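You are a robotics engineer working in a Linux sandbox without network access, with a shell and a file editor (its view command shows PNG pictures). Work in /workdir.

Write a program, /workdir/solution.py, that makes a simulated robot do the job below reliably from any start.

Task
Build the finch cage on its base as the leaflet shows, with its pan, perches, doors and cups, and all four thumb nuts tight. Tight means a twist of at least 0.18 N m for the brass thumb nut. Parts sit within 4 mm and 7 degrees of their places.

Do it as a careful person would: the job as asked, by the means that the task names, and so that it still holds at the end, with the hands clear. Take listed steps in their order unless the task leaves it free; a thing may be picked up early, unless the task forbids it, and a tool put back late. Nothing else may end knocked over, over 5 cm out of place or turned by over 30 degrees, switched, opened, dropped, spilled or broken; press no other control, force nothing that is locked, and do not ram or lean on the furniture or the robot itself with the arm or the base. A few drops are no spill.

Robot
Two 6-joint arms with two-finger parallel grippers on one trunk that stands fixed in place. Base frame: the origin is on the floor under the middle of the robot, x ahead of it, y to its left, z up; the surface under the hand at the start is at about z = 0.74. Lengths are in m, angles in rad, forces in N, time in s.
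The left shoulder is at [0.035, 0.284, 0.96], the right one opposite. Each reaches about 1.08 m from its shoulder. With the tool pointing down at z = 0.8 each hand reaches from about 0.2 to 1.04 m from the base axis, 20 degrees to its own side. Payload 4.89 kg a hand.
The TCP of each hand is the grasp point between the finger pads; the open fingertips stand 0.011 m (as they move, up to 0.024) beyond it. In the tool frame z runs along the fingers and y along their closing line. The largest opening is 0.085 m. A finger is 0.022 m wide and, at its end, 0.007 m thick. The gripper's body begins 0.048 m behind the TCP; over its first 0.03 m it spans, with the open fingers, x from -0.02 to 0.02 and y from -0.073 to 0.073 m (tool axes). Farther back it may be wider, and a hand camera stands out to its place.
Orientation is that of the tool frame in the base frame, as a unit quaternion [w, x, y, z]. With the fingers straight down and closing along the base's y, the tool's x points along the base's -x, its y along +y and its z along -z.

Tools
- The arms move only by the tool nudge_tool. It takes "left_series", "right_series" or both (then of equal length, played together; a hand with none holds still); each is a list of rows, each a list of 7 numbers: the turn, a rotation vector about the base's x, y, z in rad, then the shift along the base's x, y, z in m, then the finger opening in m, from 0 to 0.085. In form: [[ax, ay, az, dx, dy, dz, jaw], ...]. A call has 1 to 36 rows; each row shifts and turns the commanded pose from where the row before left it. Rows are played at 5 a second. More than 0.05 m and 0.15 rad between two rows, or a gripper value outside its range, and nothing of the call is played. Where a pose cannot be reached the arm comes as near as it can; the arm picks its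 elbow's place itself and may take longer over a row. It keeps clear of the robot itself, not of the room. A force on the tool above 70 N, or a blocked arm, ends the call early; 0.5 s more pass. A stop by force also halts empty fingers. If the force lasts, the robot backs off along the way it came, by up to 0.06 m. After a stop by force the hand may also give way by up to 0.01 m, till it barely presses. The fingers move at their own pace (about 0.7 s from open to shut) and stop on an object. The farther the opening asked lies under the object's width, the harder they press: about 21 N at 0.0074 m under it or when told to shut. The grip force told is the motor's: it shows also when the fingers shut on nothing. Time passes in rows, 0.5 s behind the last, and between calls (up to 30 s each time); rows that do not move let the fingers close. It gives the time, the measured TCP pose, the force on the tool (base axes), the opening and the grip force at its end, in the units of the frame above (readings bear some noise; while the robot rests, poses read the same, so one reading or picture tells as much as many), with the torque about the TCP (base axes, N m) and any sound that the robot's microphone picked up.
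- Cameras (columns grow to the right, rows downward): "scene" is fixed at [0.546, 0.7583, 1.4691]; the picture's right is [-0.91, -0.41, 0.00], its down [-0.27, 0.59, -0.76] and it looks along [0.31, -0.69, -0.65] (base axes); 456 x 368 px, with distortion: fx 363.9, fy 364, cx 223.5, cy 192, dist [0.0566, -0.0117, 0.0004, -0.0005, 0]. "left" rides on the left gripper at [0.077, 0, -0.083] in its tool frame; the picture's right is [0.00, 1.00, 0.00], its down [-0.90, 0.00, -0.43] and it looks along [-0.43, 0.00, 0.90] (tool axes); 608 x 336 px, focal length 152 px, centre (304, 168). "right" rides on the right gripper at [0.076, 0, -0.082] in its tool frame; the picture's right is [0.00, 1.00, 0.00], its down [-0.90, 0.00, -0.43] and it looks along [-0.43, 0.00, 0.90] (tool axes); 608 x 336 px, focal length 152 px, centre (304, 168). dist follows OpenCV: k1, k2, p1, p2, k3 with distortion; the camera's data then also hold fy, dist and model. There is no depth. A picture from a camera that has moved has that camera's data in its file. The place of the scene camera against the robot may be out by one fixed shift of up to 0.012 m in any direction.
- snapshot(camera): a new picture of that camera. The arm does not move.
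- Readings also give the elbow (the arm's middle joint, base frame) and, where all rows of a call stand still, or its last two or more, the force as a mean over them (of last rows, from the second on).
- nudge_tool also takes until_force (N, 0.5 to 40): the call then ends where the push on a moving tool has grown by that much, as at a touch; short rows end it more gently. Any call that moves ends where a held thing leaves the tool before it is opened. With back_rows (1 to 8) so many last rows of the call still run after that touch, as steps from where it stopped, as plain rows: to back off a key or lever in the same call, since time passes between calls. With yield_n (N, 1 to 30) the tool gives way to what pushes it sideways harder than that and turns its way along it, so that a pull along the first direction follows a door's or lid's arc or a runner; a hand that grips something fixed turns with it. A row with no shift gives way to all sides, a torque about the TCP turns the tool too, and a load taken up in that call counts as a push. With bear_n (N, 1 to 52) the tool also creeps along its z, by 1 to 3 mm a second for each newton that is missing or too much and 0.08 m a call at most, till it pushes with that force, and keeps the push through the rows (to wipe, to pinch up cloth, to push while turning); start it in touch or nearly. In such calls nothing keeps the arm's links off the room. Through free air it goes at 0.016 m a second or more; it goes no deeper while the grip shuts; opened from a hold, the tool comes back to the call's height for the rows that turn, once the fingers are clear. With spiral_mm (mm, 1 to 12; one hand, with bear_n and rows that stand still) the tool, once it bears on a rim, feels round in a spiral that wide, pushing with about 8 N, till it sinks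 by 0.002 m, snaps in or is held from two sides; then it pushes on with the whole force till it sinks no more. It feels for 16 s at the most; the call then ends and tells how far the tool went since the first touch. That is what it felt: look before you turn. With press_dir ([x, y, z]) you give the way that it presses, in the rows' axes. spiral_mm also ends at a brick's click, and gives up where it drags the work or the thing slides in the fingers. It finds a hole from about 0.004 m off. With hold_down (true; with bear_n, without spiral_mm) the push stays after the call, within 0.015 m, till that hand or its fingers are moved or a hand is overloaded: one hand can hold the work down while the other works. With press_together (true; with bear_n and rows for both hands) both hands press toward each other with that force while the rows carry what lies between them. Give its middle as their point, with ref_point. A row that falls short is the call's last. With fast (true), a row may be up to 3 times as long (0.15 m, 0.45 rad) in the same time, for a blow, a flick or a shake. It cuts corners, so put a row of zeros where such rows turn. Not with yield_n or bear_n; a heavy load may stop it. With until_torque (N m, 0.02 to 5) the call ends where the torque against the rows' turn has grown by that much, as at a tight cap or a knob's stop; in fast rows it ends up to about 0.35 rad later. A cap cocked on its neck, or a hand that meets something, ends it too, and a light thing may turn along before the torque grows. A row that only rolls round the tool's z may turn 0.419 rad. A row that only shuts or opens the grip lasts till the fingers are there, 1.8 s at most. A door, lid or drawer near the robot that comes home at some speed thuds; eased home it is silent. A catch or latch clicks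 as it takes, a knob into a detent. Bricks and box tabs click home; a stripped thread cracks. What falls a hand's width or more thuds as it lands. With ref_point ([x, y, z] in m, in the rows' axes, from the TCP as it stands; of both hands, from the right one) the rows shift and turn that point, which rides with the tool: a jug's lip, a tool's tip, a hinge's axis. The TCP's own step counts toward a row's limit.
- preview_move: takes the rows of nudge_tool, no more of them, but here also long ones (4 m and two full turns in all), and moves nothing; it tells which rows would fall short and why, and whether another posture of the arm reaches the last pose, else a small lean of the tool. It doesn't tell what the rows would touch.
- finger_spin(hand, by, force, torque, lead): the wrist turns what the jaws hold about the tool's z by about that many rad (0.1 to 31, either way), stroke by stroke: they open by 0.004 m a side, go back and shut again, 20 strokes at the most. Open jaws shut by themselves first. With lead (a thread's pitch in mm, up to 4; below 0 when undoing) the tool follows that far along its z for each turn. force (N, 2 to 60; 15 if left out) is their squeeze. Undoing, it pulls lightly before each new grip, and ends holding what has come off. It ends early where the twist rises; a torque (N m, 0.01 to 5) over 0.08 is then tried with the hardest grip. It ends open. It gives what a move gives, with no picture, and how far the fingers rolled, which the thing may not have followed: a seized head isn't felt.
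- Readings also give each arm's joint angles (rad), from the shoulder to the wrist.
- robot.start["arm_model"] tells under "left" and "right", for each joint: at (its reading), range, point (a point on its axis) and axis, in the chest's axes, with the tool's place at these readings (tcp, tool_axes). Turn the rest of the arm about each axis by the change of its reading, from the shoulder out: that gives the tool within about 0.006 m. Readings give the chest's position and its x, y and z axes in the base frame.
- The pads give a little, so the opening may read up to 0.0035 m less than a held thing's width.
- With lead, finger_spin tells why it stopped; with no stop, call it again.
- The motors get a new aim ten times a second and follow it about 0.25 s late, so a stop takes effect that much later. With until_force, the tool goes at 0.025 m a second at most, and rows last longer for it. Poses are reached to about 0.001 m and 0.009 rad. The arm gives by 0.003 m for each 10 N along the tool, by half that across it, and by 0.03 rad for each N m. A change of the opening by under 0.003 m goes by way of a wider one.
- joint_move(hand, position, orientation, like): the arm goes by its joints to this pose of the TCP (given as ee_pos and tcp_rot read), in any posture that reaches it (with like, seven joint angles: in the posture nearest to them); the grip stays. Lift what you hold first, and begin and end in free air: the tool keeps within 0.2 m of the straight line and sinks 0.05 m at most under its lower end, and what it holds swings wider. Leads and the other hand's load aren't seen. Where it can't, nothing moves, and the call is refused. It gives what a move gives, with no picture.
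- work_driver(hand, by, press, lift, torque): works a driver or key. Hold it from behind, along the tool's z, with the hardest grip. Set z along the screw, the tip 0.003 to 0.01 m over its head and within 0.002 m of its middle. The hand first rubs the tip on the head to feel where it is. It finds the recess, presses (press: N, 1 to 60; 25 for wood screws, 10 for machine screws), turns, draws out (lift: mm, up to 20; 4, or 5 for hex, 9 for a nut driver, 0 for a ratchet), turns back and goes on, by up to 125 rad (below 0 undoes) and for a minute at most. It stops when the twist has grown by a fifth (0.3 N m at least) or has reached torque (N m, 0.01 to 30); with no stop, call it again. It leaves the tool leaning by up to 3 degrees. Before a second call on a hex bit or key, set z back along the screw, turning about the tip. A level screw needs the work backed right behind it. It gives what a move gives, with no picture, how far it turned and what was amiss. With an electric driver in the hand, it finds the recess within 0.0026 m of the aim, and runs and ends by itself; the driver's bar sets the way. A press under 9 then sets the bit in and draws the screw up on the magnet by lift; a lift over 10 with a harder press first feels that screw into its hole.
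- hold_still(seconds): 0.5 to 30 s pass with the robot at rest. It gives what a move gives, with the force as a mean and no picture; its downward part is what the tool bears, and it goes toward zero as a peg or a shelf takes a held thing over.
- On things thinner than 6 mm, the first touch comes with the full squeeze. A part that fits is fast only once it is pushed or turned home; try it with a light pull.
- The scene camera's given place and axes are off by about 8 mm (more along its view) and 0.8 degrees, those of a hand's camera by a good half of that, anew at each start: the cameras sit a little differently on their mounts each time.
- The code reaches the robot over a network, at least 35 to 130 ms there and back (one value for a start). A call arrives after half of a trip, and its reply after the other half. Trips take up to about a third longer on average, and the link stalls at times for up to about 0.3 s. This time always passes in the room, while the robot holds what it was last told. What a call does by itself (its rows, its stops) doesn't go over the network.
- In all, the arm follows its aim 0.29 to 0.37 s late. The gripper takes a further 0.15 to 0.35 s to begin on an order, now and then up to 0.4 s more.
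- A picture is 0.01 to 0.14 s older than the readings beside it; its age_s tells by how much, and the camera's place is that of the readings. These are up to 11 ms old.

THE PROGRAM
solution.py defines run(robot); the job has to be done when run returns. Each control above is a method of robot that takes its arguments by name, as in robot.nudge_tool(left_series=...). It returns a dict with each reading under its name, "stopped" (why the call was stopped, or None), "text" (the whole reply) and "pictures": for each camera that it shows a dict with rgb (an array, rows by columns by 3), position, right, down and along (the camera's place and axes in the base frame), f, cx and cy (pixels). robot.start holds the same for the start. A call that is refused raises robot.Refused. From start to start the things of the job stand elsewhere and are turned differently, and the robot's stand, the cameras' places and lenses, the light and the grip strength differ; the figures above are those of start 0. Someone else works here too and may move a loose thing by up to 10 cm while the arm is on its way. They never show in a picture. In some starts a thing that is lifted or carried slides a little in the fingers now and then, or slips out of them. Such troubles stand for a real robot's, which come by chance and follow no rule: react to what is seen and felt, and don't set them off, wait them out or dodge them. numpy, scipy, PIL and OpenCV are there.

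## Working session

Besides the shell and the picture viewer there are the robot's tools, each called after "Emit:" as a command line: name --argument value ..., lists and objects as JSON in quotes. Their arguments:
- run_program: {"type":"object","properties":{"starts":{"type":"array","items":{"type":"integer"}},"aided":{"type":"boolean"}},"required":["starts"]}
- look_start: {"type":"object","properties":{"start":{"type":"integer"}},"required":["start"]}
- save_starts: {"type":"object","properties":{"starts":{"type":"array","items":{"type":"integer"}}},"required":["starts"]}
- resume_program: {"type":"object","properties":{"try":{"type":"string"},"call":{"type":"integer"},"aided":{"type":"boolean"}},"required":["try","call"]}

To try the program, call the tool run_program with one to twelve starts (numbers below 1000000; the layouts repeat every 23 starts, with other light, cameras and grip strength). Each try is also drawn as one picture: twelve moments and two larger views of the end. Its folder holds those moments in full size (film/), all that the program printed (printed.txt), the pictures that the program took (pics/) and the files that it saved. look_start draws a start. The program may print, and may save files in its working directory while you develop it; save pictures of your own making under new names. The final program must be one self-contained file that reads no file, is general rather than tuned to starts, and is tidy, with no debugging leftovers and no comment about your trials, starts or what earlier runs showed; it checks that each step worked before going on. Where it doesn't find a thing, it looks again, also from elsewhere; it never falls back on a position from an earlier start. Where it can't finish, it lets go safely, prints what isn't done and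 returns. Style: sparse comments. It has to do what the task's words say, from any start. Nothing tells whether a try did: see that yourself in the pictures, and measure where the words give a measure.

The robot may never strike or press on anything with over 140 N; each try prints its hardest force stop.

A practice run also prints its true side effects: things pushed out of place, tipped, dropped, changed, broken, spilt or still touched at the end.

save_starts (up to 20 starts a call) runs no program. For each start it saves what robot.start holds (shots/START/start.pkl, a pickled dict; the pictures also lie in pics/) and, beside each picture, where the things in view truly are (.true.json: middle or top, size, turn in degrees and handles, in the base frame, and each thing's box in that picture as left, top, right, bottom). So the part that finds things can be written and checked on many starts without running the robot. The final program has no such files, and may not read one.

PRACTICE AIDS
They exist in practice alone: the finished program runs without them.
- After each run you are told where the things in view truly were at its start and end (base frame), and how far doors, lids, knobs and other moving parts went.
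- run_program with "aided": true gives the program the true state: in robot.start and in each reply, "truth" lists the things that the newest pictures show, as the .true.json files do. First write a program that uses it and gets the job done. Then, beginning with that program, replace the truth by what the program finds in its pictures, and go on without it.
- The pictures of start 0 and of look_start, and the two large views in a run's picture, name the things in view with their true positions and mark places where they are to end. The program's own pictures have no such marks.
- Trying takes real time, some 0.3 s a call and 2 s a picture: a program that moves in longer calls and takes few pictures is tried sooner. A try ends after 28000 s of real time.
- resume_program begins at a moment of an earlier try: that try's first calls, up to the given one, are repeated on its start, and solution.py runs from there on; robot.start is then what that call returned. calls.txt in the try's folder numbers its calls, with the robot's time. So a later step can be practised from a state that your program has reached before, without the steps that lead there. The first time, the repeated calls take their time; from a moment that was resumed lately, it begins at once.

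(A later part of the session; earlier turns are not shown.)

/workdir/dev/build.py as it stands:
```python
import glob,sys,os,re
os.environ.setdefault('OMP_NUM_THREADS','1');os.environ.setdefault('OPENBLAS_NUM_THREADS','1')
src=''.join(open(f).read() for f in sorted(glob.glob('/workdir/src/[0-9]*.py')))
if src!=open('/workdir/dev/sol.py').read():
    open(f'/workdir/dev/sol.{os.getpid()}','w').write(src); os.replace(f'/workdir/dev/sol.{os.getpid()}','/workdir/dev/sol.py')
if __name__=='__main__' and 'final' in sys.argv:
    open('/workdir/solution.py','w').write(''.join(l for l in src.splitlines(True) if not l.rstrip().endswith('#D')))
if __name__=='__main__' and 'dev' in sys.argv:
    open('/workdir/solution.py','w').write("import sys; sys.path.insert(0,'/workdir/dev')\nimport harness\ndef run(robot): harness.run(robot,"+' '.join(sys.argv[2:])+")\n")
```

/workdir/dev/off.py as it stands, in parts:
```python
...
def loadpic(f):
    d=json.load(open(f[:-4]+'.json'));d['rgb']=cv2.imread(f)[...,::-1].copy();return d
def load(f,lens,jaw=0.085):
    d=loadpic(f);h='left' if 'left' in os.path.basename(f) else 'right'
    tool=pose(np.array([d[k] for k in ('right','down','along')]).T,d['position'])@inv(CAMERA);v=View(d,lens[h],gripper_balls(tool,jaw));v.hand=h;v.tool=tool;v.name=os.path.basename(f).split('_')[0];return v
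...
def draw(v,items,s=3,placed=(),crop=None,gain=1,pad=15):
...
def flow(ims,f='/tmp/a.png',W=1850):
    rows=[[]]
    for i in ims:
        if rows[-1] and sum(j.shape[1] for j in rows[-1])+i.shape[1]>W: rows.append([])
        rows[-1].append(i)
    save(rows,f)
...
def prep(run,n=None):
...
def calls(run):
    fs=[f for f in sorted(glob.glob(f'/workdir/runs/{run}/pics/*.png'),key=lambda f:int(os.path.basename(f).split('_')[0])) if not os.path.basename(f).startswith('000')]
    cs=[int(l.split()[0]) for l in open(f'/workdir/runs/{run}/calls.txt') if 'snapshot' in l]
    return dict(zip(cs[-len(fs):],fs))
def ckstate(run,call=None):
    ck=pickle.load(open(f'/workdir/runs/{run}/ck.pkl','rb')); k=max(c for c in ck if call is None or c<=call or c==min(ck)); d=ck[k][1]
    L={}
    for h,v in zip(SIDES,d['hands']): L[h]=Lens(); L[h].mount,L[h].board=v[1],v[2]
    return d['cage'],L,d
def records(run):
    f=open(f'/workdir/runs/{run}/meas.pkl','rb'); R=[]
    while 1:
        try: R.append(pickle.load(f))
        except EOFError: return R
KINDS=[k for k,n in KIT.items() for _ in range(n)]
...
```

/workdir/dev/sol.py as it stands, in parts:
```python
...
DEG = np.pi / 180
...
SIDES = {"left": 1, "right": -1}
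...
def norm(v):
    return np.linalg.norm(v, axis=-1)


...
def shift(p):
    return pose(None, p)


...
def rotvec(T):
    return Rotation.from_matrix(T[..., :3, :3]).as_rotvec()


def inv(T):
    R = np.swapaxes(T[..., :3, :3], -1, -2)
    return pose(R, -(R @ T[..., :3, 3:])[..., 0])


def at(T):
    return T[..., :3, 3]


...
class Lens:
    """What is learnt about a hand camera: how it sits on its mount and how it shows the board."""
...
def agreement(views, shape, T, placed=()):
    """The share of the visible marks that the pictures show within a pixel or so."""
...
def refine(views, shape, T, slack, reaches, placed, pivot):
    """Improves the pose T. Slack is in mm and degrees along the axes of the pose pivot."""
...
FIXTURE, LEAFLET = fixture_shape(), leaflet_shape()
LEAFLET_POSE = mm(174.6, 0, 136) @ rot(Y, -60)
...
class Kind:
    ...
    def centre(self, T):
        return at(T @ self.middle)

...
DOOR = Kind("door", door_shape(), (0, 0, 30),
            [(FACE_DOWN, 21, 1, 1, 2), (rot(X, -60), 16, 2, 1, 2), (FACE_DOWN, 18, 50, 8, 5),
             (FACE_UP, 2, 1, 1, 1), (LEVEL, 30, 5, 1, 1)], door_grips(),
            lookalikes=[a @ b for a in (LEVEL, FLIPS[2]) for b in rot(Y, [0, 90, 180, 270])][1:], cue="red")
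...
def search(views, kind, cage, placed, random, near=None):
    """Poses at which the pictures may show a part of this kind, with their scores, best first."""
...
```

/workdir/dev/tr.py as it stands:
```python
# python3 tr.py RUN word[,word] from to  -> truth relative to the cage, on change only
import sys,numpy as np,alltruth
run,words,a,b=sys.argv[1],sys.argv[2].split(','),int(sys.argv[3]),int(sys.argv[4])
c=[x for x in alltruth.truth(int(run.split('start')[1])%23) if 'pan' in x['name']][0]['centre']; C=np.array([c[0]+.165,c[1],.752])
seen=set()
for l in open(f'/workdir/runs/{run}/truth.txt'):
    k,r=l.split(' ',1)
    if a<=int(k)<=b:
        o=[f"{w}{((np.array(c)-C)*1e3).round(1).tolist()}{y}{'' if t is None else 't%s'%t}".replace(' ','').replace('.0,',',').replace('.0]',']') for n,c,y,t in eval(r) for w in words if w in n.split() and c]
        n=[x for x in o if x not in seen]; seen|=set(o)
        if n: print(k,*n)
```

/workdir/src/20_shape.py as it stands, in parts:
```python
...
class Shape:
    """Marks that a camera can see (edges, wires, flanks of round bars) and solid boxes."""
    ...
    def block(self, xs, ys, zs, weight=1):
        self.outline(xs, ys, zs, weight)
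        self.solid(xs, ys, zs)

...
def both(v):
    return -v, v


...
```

View /tmp/a.png

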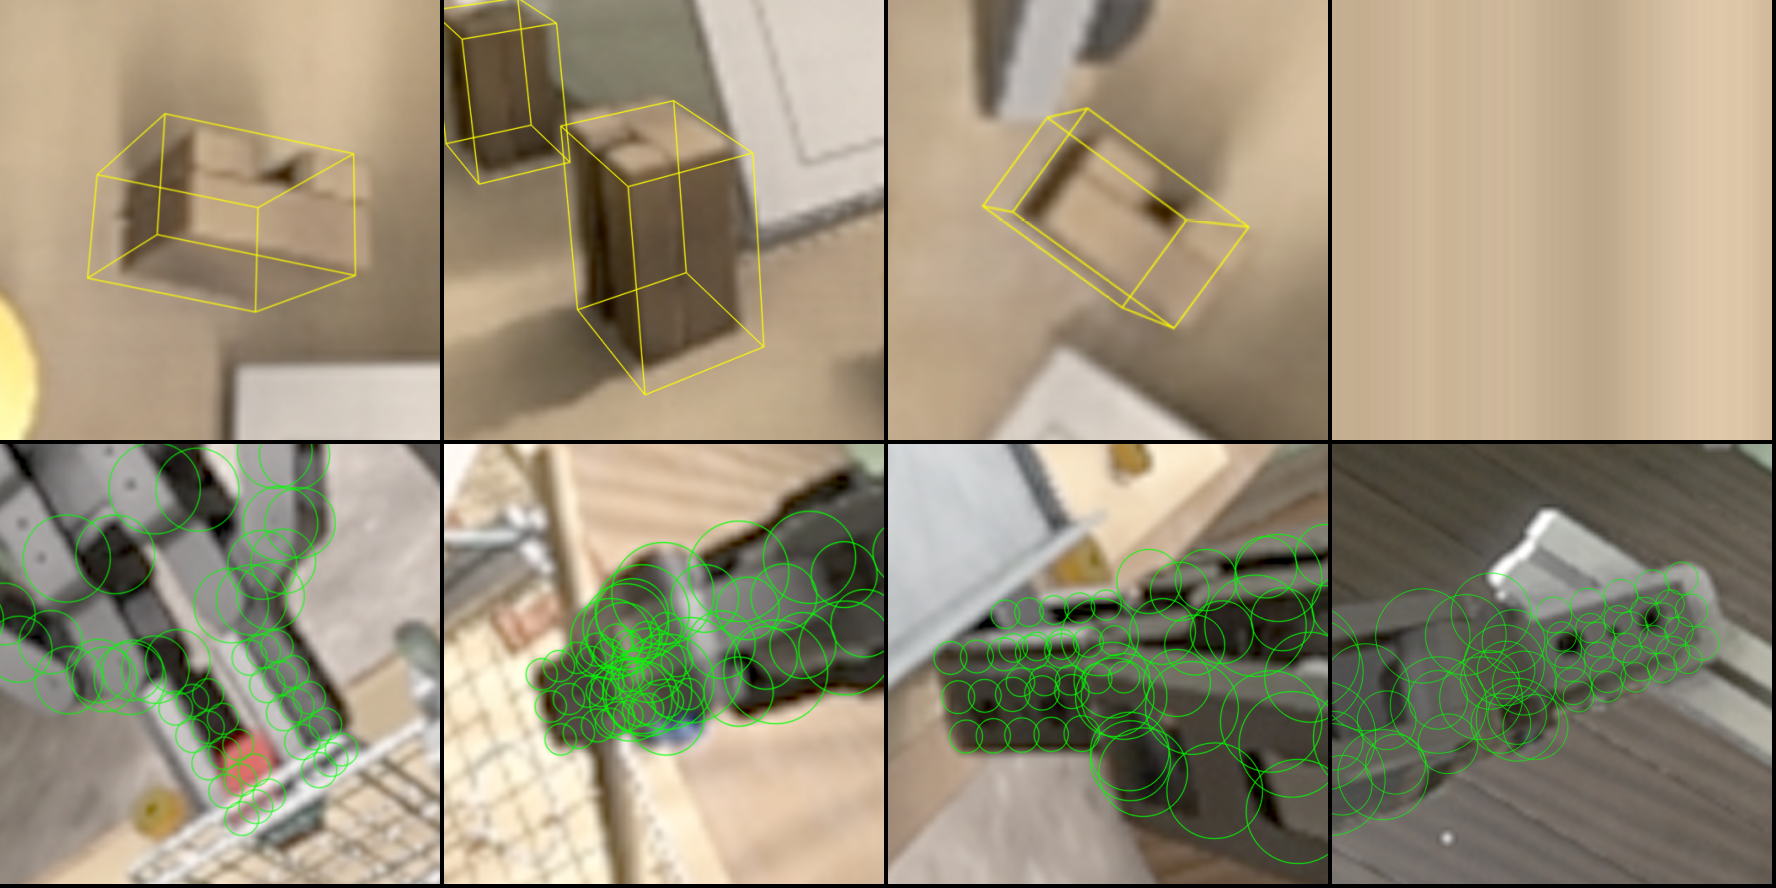

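```bash
cd /workdir/dev; cat >> off.py <<'E'
def recviews(run,m,c=None):
    c=c or calls(run); L={}
    for h,v in zip(SIDES,m['state']['hands']): L[h]=Lens(); L[h].mount,L[h].board=v[1],v[2]
    V=[]
    for k,b in m['views']: v=load(c[k],L); v.balls=b; v.name=k; V.append(v)
    return V
def recplaced(m):
    d=m['state']; C=d['cage']; held=[h[3] for h in d['hands']]
    return [(FIXTURE.boxes,C),(LEAFLET.boxes,C@LEAFLET_POSE)]+[(k.shape.boxes,p['T']) for i,(k,p) in enumerate(zip(KINDS,d['parts'])) if p['T'] is not None and i not in held]
E
sed -n 1,75p ../src/20_shape.py | grep -A12 -E "def (block|outline|paint|circle)"; cat > /tmp/t1.py <<'E'
from off import *
from scipy.optimize import minimize
D=[]
import copy
fr=copy.copy(DOOR.shape); fr.marks=fr.marks[fr.marks[:,15]<2]
for s in (12,16,19):
    run=f'018_start{s}'; c=calls(run)
    for m in records(run):
        hs=m['state']['hands'][m['hand']=='right']
        if KINDS[hs[3]] is DOOR and len(m['views'])==3:
            V=recviews(run,m,c); T=m['T']@hs[4]
            for v in V: D.append((v,refine([v],fr,refine(V,fr,T,[1,1,1,2,2,2],(3,2,1.5),[],shift(DOOR.centre(T))),[.5]*3+[.3]*3,(2,1.5),[],shift(DOOR.centre(T)))))
def shape(p):
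    s=Shape(3); s.block(both(p[0]),(1.2,p[1]),(p[2],p[3])); return s
def f(p): s=shape(p); return -np.mean([agreement([v],s,T) for v,T in D])
for p0 in ([5.9,21,35.5,52.5],[7,21,34,54]):
    r=minimize(f,p0,method='Nelder-Mead',options=dict(initial_simplex=np.array(p0)+np.vstack([np.zeros(4),np.eye(4)]),maxfev=70)); print(len(D),f(p0),r.x,r.fun)
s=shape(r.x); flow([cv2.resize(draw(v,[(s,T)],8,crop='auto',pad=8),(300,300)) for v,T in D[:12]])
E
python3 - < /tmp/t1.py
```

```text
    def circle(self, middle, radius, face=Z, wall=1, wire=0, weight=1, count=24):
        """A round rim between a flat face and a wall facing out (1) or in (-1), or a wire ring."""
        u = unit(np.cross(face, X if abs(face[0]) < 0.9 else Y))
        angle = (np.arange(count)[:, None] + 0.5) * 2 * np.pi / count
        out = np.cos(angle) * u + np.sin(angle) * np.cross(face, u)
        normals = (0, 0) if wire else (face, out if wall > 0 else face)
        self.add(middle + radius * out, np.cross(face, out), *normals, WIRE if wire else EDGE, wire, weight)

    def outline(self, xs, ys, zs, weight=1):
        """The twelve edges of a box."""
        spans = np.sort(np.array([xs, ys, zs], float))
        for k, i, j in itertools.product(range(3), (0, 1), (0, 1)):
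            u, v = (k + 1) % 3, (k + 2) % 3
            ends = np.zeros((2, 3))
            ends[:, k], ends[:, u], ends[:, v] = spans[k], spans[u, i], spans[v, j]
            self.line(*ends, np.eye(3)[u] * (2 * i - 1), np.eye(3)[v] * (2 * j - 1), weight=weight)

    def rim(self, hx, hy, z, trim=0, weight=1):
        """A level rectangle of edges, seen from above."""
        for s in (1, -1):
            self.line((s * hx, trim - hy, z), (s * hx, hy - trim, z), Z, Z, weight=weight)
--
    def block(self, xs, ys, zs, weight=1):
        self.outline(xs, ys, zs, weight)
        self.solid(xs, ys, zs)

    def paint(self, radius, z, count=10):
        self.spots = np.vstack([self.spots, at(rot(Z, np.arange(count) * 360 / count) @ mm(radius, 0, z))])

    def only(self, group):
        part = Shape()
        part.marks, part.boxes = self.marks[self.marks[:, 15] == group], self.boxes
        return part

21 -0.5399833180109945 [ 6.47 19.76 35.82 51.71] -0.6332366963017443
21 -0.47878834831871425 [ 6.56 19.77 36.01 51.68] -0.6327084989234423
```

View /tmp/a.png

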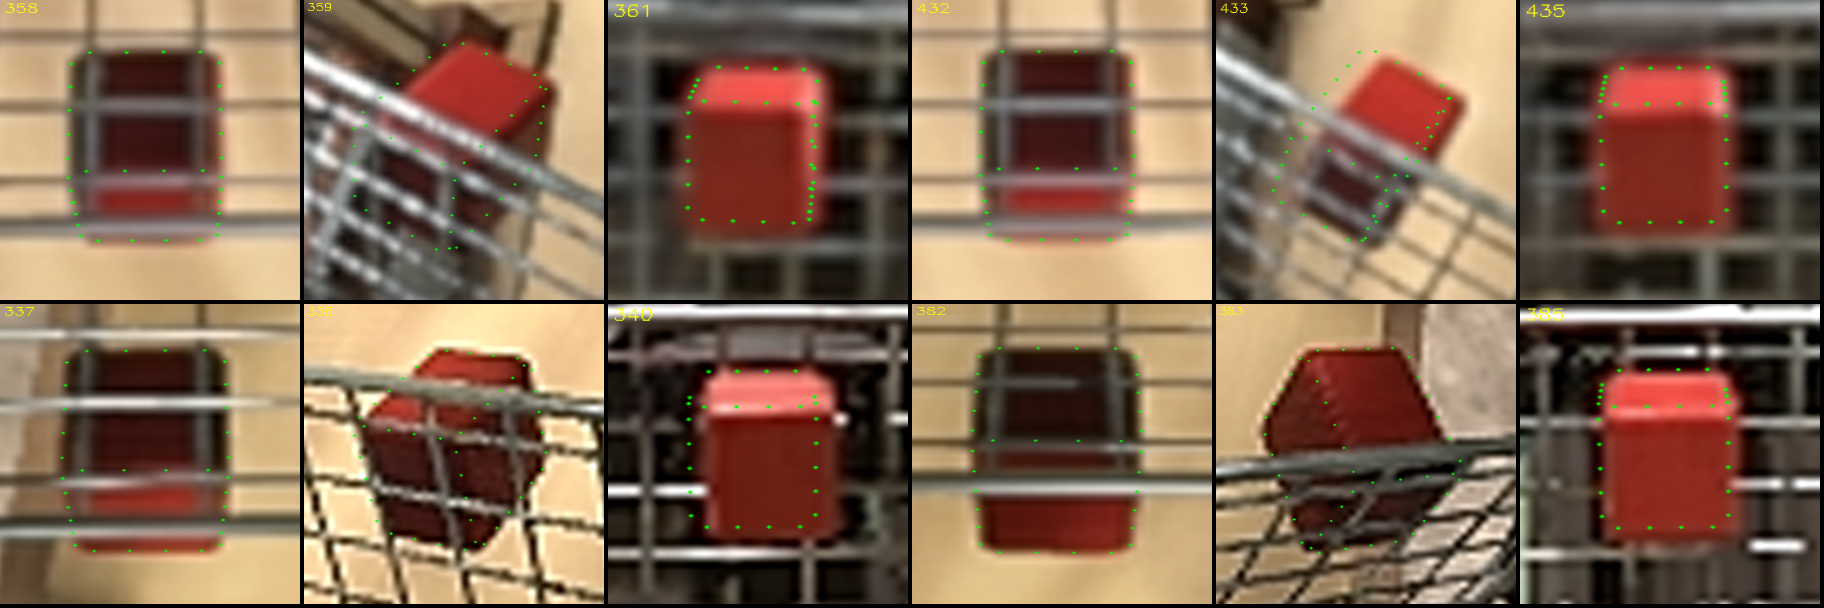

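```bash
cd /workdir/dev; cat ../runs/018_start12/pics/100_*.json | head -c 600; echo; cat > /tmp/t1.py <<'E'
from off import *
import re
for s in (12,16,19,20):
    run=f'018_start{s}'; c=calls(run); C,L,d=ckstate(run,0); mv={}
    for l in open(f'/workdir/runs/{run}/log.txt'):
        w=l.split()
        if len(w)>2 and w[1]=='mv': mv[int(w[0])]=(w[3],int(w[4]),np.array(re.search(r'\[(.*?)\]',l).group(1).split(),float))
    R=[]
    for k in c:
        if k-1 in mv and k>6 and k<160 and c[k].split('_')[-1][0]==mv[k-1][0]:
            v=load(c[k],L); j=loadpic(c[k])
            T=refine([v],FIXTURE,C,(.01,.01,.01,1,1,1),(4,3,2,1.5),[],v.T); e=rotvec(inv(v.T)@T@inv(C)@v.T)/DEG
            dd=norm(at(inv(C)@v.tool)*1e3-mv[k-1][2]) if k>101 else np.nan
            R.append((j.get('age_s',-1),norm(e[:2]),dd))
    R=np.array(R); R=R[np.argsort(R[:,0])]
    print(s,[np.nanmedian(r,0).round(2).tolist() for r in np.array_split(R,3)],np.nanmax(R,0))
E
python3 - < /tmp/t1.py
```

```text
12 [[0.09, 0.12, 1.05], [0.1, 0.1, 0.91], [0.11, 0.14, 0.8]] [0.12 0.45 1.35]
16 [[0.03, 0.1, 1.32], [0.03, 0.14, 1.21], [0.05, 0.08, 1.51]] [0.06 0.76 1.83]
19 [[0.02, 0.11, 1.29], [0.03, 0.08, 0.84], [0.04, 0.08, 0.98]] [0.05 0.5  1.61]
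20 [[0.02, 0.08, 1.04], [0.03, 0.07, 0.98], [0.05, 0.08, 0.96]] [0.05 0.52 1.95]cat: '../runs/018_start12/pics/100_*.json': No such file or directory
```

```bash
cd /workdir/dev; cat > /tmp/t1.py <<'E'
from off import *
import re
for s in (12,16,19,20):
    run=f'018_start{s}'; c=calls(run); mv={}
    for l in open(f'/workdir/runs/{run}/log.txt'):
        w=l.split()
        if len(w)>2 and w[1]=='mv': mv[int(w[0])]=w[3]
    side={k:c[k].split('_')[-1][0] for k in c}; R=[]
    for k in c:
        if mv.get(k-1)==side[k]:
            nxt=min([j for j in mv if j>k and mv[j]==side[k]],default=1e9); later=[j for j in c if k<j<nxt and side[j]==side[k]]
            if later:
                a,b=loadpic(c[k]),loadpic(c[later[0]]); g=[cv2.cvtColor(x['rgb'],cv2.COLOR_RGB2GRAY) for x in (a,b)]
                p=cv2.goodFeaturesToTrack(g[0][:170],80,.02,8); q,st,_=cv2.calcOpticalFlowPyrLK(g[0],g[1],p,None,winSize=(13,13),maxLevel=1)
                R.append((norm(np.array(a['position'])-b['position'])*1e3,np.quantile(norm((q-p)[:,0]),.4)))
    print(s,np.array(R).T.round(1).tolist())
E
python3 - < /tmp/t1.py
```

```text
12 [[0.4, 0.2, 0.2, 0.5, 0.7, 0.4, 0.5, 0.2, 0.7, 0.0], [23.6, 0.4, 0.2, 1.0, 0.4, 0.4, 0.4, 0.8, 0.7, 3.2]]
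16 [[0.4, 0.5, 0.2, 0.2, 0.6, 0.9, 0.5, 0.5, 0.5, 0.5], [0.2, 0.4, 0.3, 0.3, 0.5, 0.3, 0.7, 0.6, 0.6, 0.4]]
19 [[0.4, 0.6, 0.6, 0.6, 0.6, 0.4, 4.4], [8.6, 1.6, 1.2, 0.7, 0.3, 0.3, 3.1]]
20 [[0.1, 0.6, 0.3, 0.1], [0.7, 0.6, 0.2, 0.7]]
```

```bash
cd /workdir/dev; awk '$1>=336 && $1<=352' ../runs/018_start20/log.txt | cut -c1-140; python3 tr.py 018_start20 perch 336 346; cat > /tmp/t1.py <<'E'
from off import *
run='018_start20'; c=calls(run); C,L,d=ckstate(run,343)
ims=[]
for k in [k for k in c if 342<k<350][:3]:
    v=load(c[k],L); v.name=k; ims.append(draw(v,[],1,gain=1.2))
V,C=prep('017_start10',30)
for k in (8,9,10,11,12,13,19,20,21,22,23,24): ims.append(draw(V[k],[],1,gain=1.2))
flow(ims,W=1900)
E
python3 - < /tmp/t1.py
```

```text
336   mv 685s r 17  [-155.2 -254.9 81.6] e [0.1 -0.8 -0.4] 0.55 F [-0.4 -0.3 -0.1] w24.7 
337 confirm 0.71 True 0.69[-155,-266,17]t0E[1,0,-2]
338   mv 688s r 10 uf4 [-154.7 -263.1 32.9] e [0.8 0.3 0.1] 0.32 F [0.1 0.0 0.4] w24.7 
339   mv 689s r 1  [-154.8 -263.2 32.6] e [-0.1 -0.1 -0.3] 0.00 F [0.2 0.5 0.8] w9.5 
340   mv 691s r 5  [-155.4 -263.3 72.7] e [-0.6 -0.1 0.1] 0.00 F [0.7 -0.1 0.4] w9.5 
341 inhand 1 0.66 [3.4 -0.0 8.7 -0.1 14.6 -0.4] SLID 0.77 [3.4 -0.0 8.7 -0.1 14.6 -0.4] [-155,-263,48]t15E[0,2,-11]
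341 put left perch right tool z [0.4 0.2 -0.9] x [-0.9 0.1 -0.4]
342   mv 693s r 14  [-77.9 -133.6 256.1] e [-71.3 -172.0 33.4] 49.71 F [0.8 0.1 -0.9] w0.1 STOP stopped in row 8 (right hand): the held thin
342 TROUBLE the perch slipped out of the fingers
342 == left perch 693s cpu96
343   mv 695s r 7  [-55.2 -183.0 72.1] e [-2.2 0.8 0.3] 0.18 F [0.3 -0.3 -0.4] w0.1 
345   mv 700s r 20  [-112.7 -173.2 72.8] e [1.2 -0.3 1.0] 0.35 F [-0.4 -0.1 0.7] w0.1 
347   mv 703s r 12  [-132.6 -146.6 103.4] e [-0.1 -0.6 0.4] 0.48 F [-0.8 -0.6 0.1] w0.1 
348 track perch -
348 near 0.60[-90,-70,5]t1E[14,104,-7] 0.55[-246,-75,5]t1E[-142,99,-7]
349   mv 708s r 12  [-129.3 -127.1 65.4] e [-0.1 0.4 -0.6] 0.47 F [-0.5 0.1 0.0] w0.1 
351   mv 715s r 27  [-146.2 -64.0 77.3] e [0.8 -0.4 -0.2] 0.38 F [-0.3 1.0 0.5] w0.1 
352 track perch 0.56[-91,-70,5]t0E[13,104,-7]
352 near 0.56[-91,-70,4]t1E[13,104,-8] 0.41[-95,-37,4]t1E[9,137,-8]
352 TROUBLE no hand can get at the perch
352 == left perch 715s cpu100
336 perch[-156,-265,17]0.0t90 perch[1,-45,131]-90.0t90
339 perch[-155,-265,17]0.0t90
340 perch[-155,-265,57]0.0t90
342 perch[-104,-174,11]-163.0t84
```

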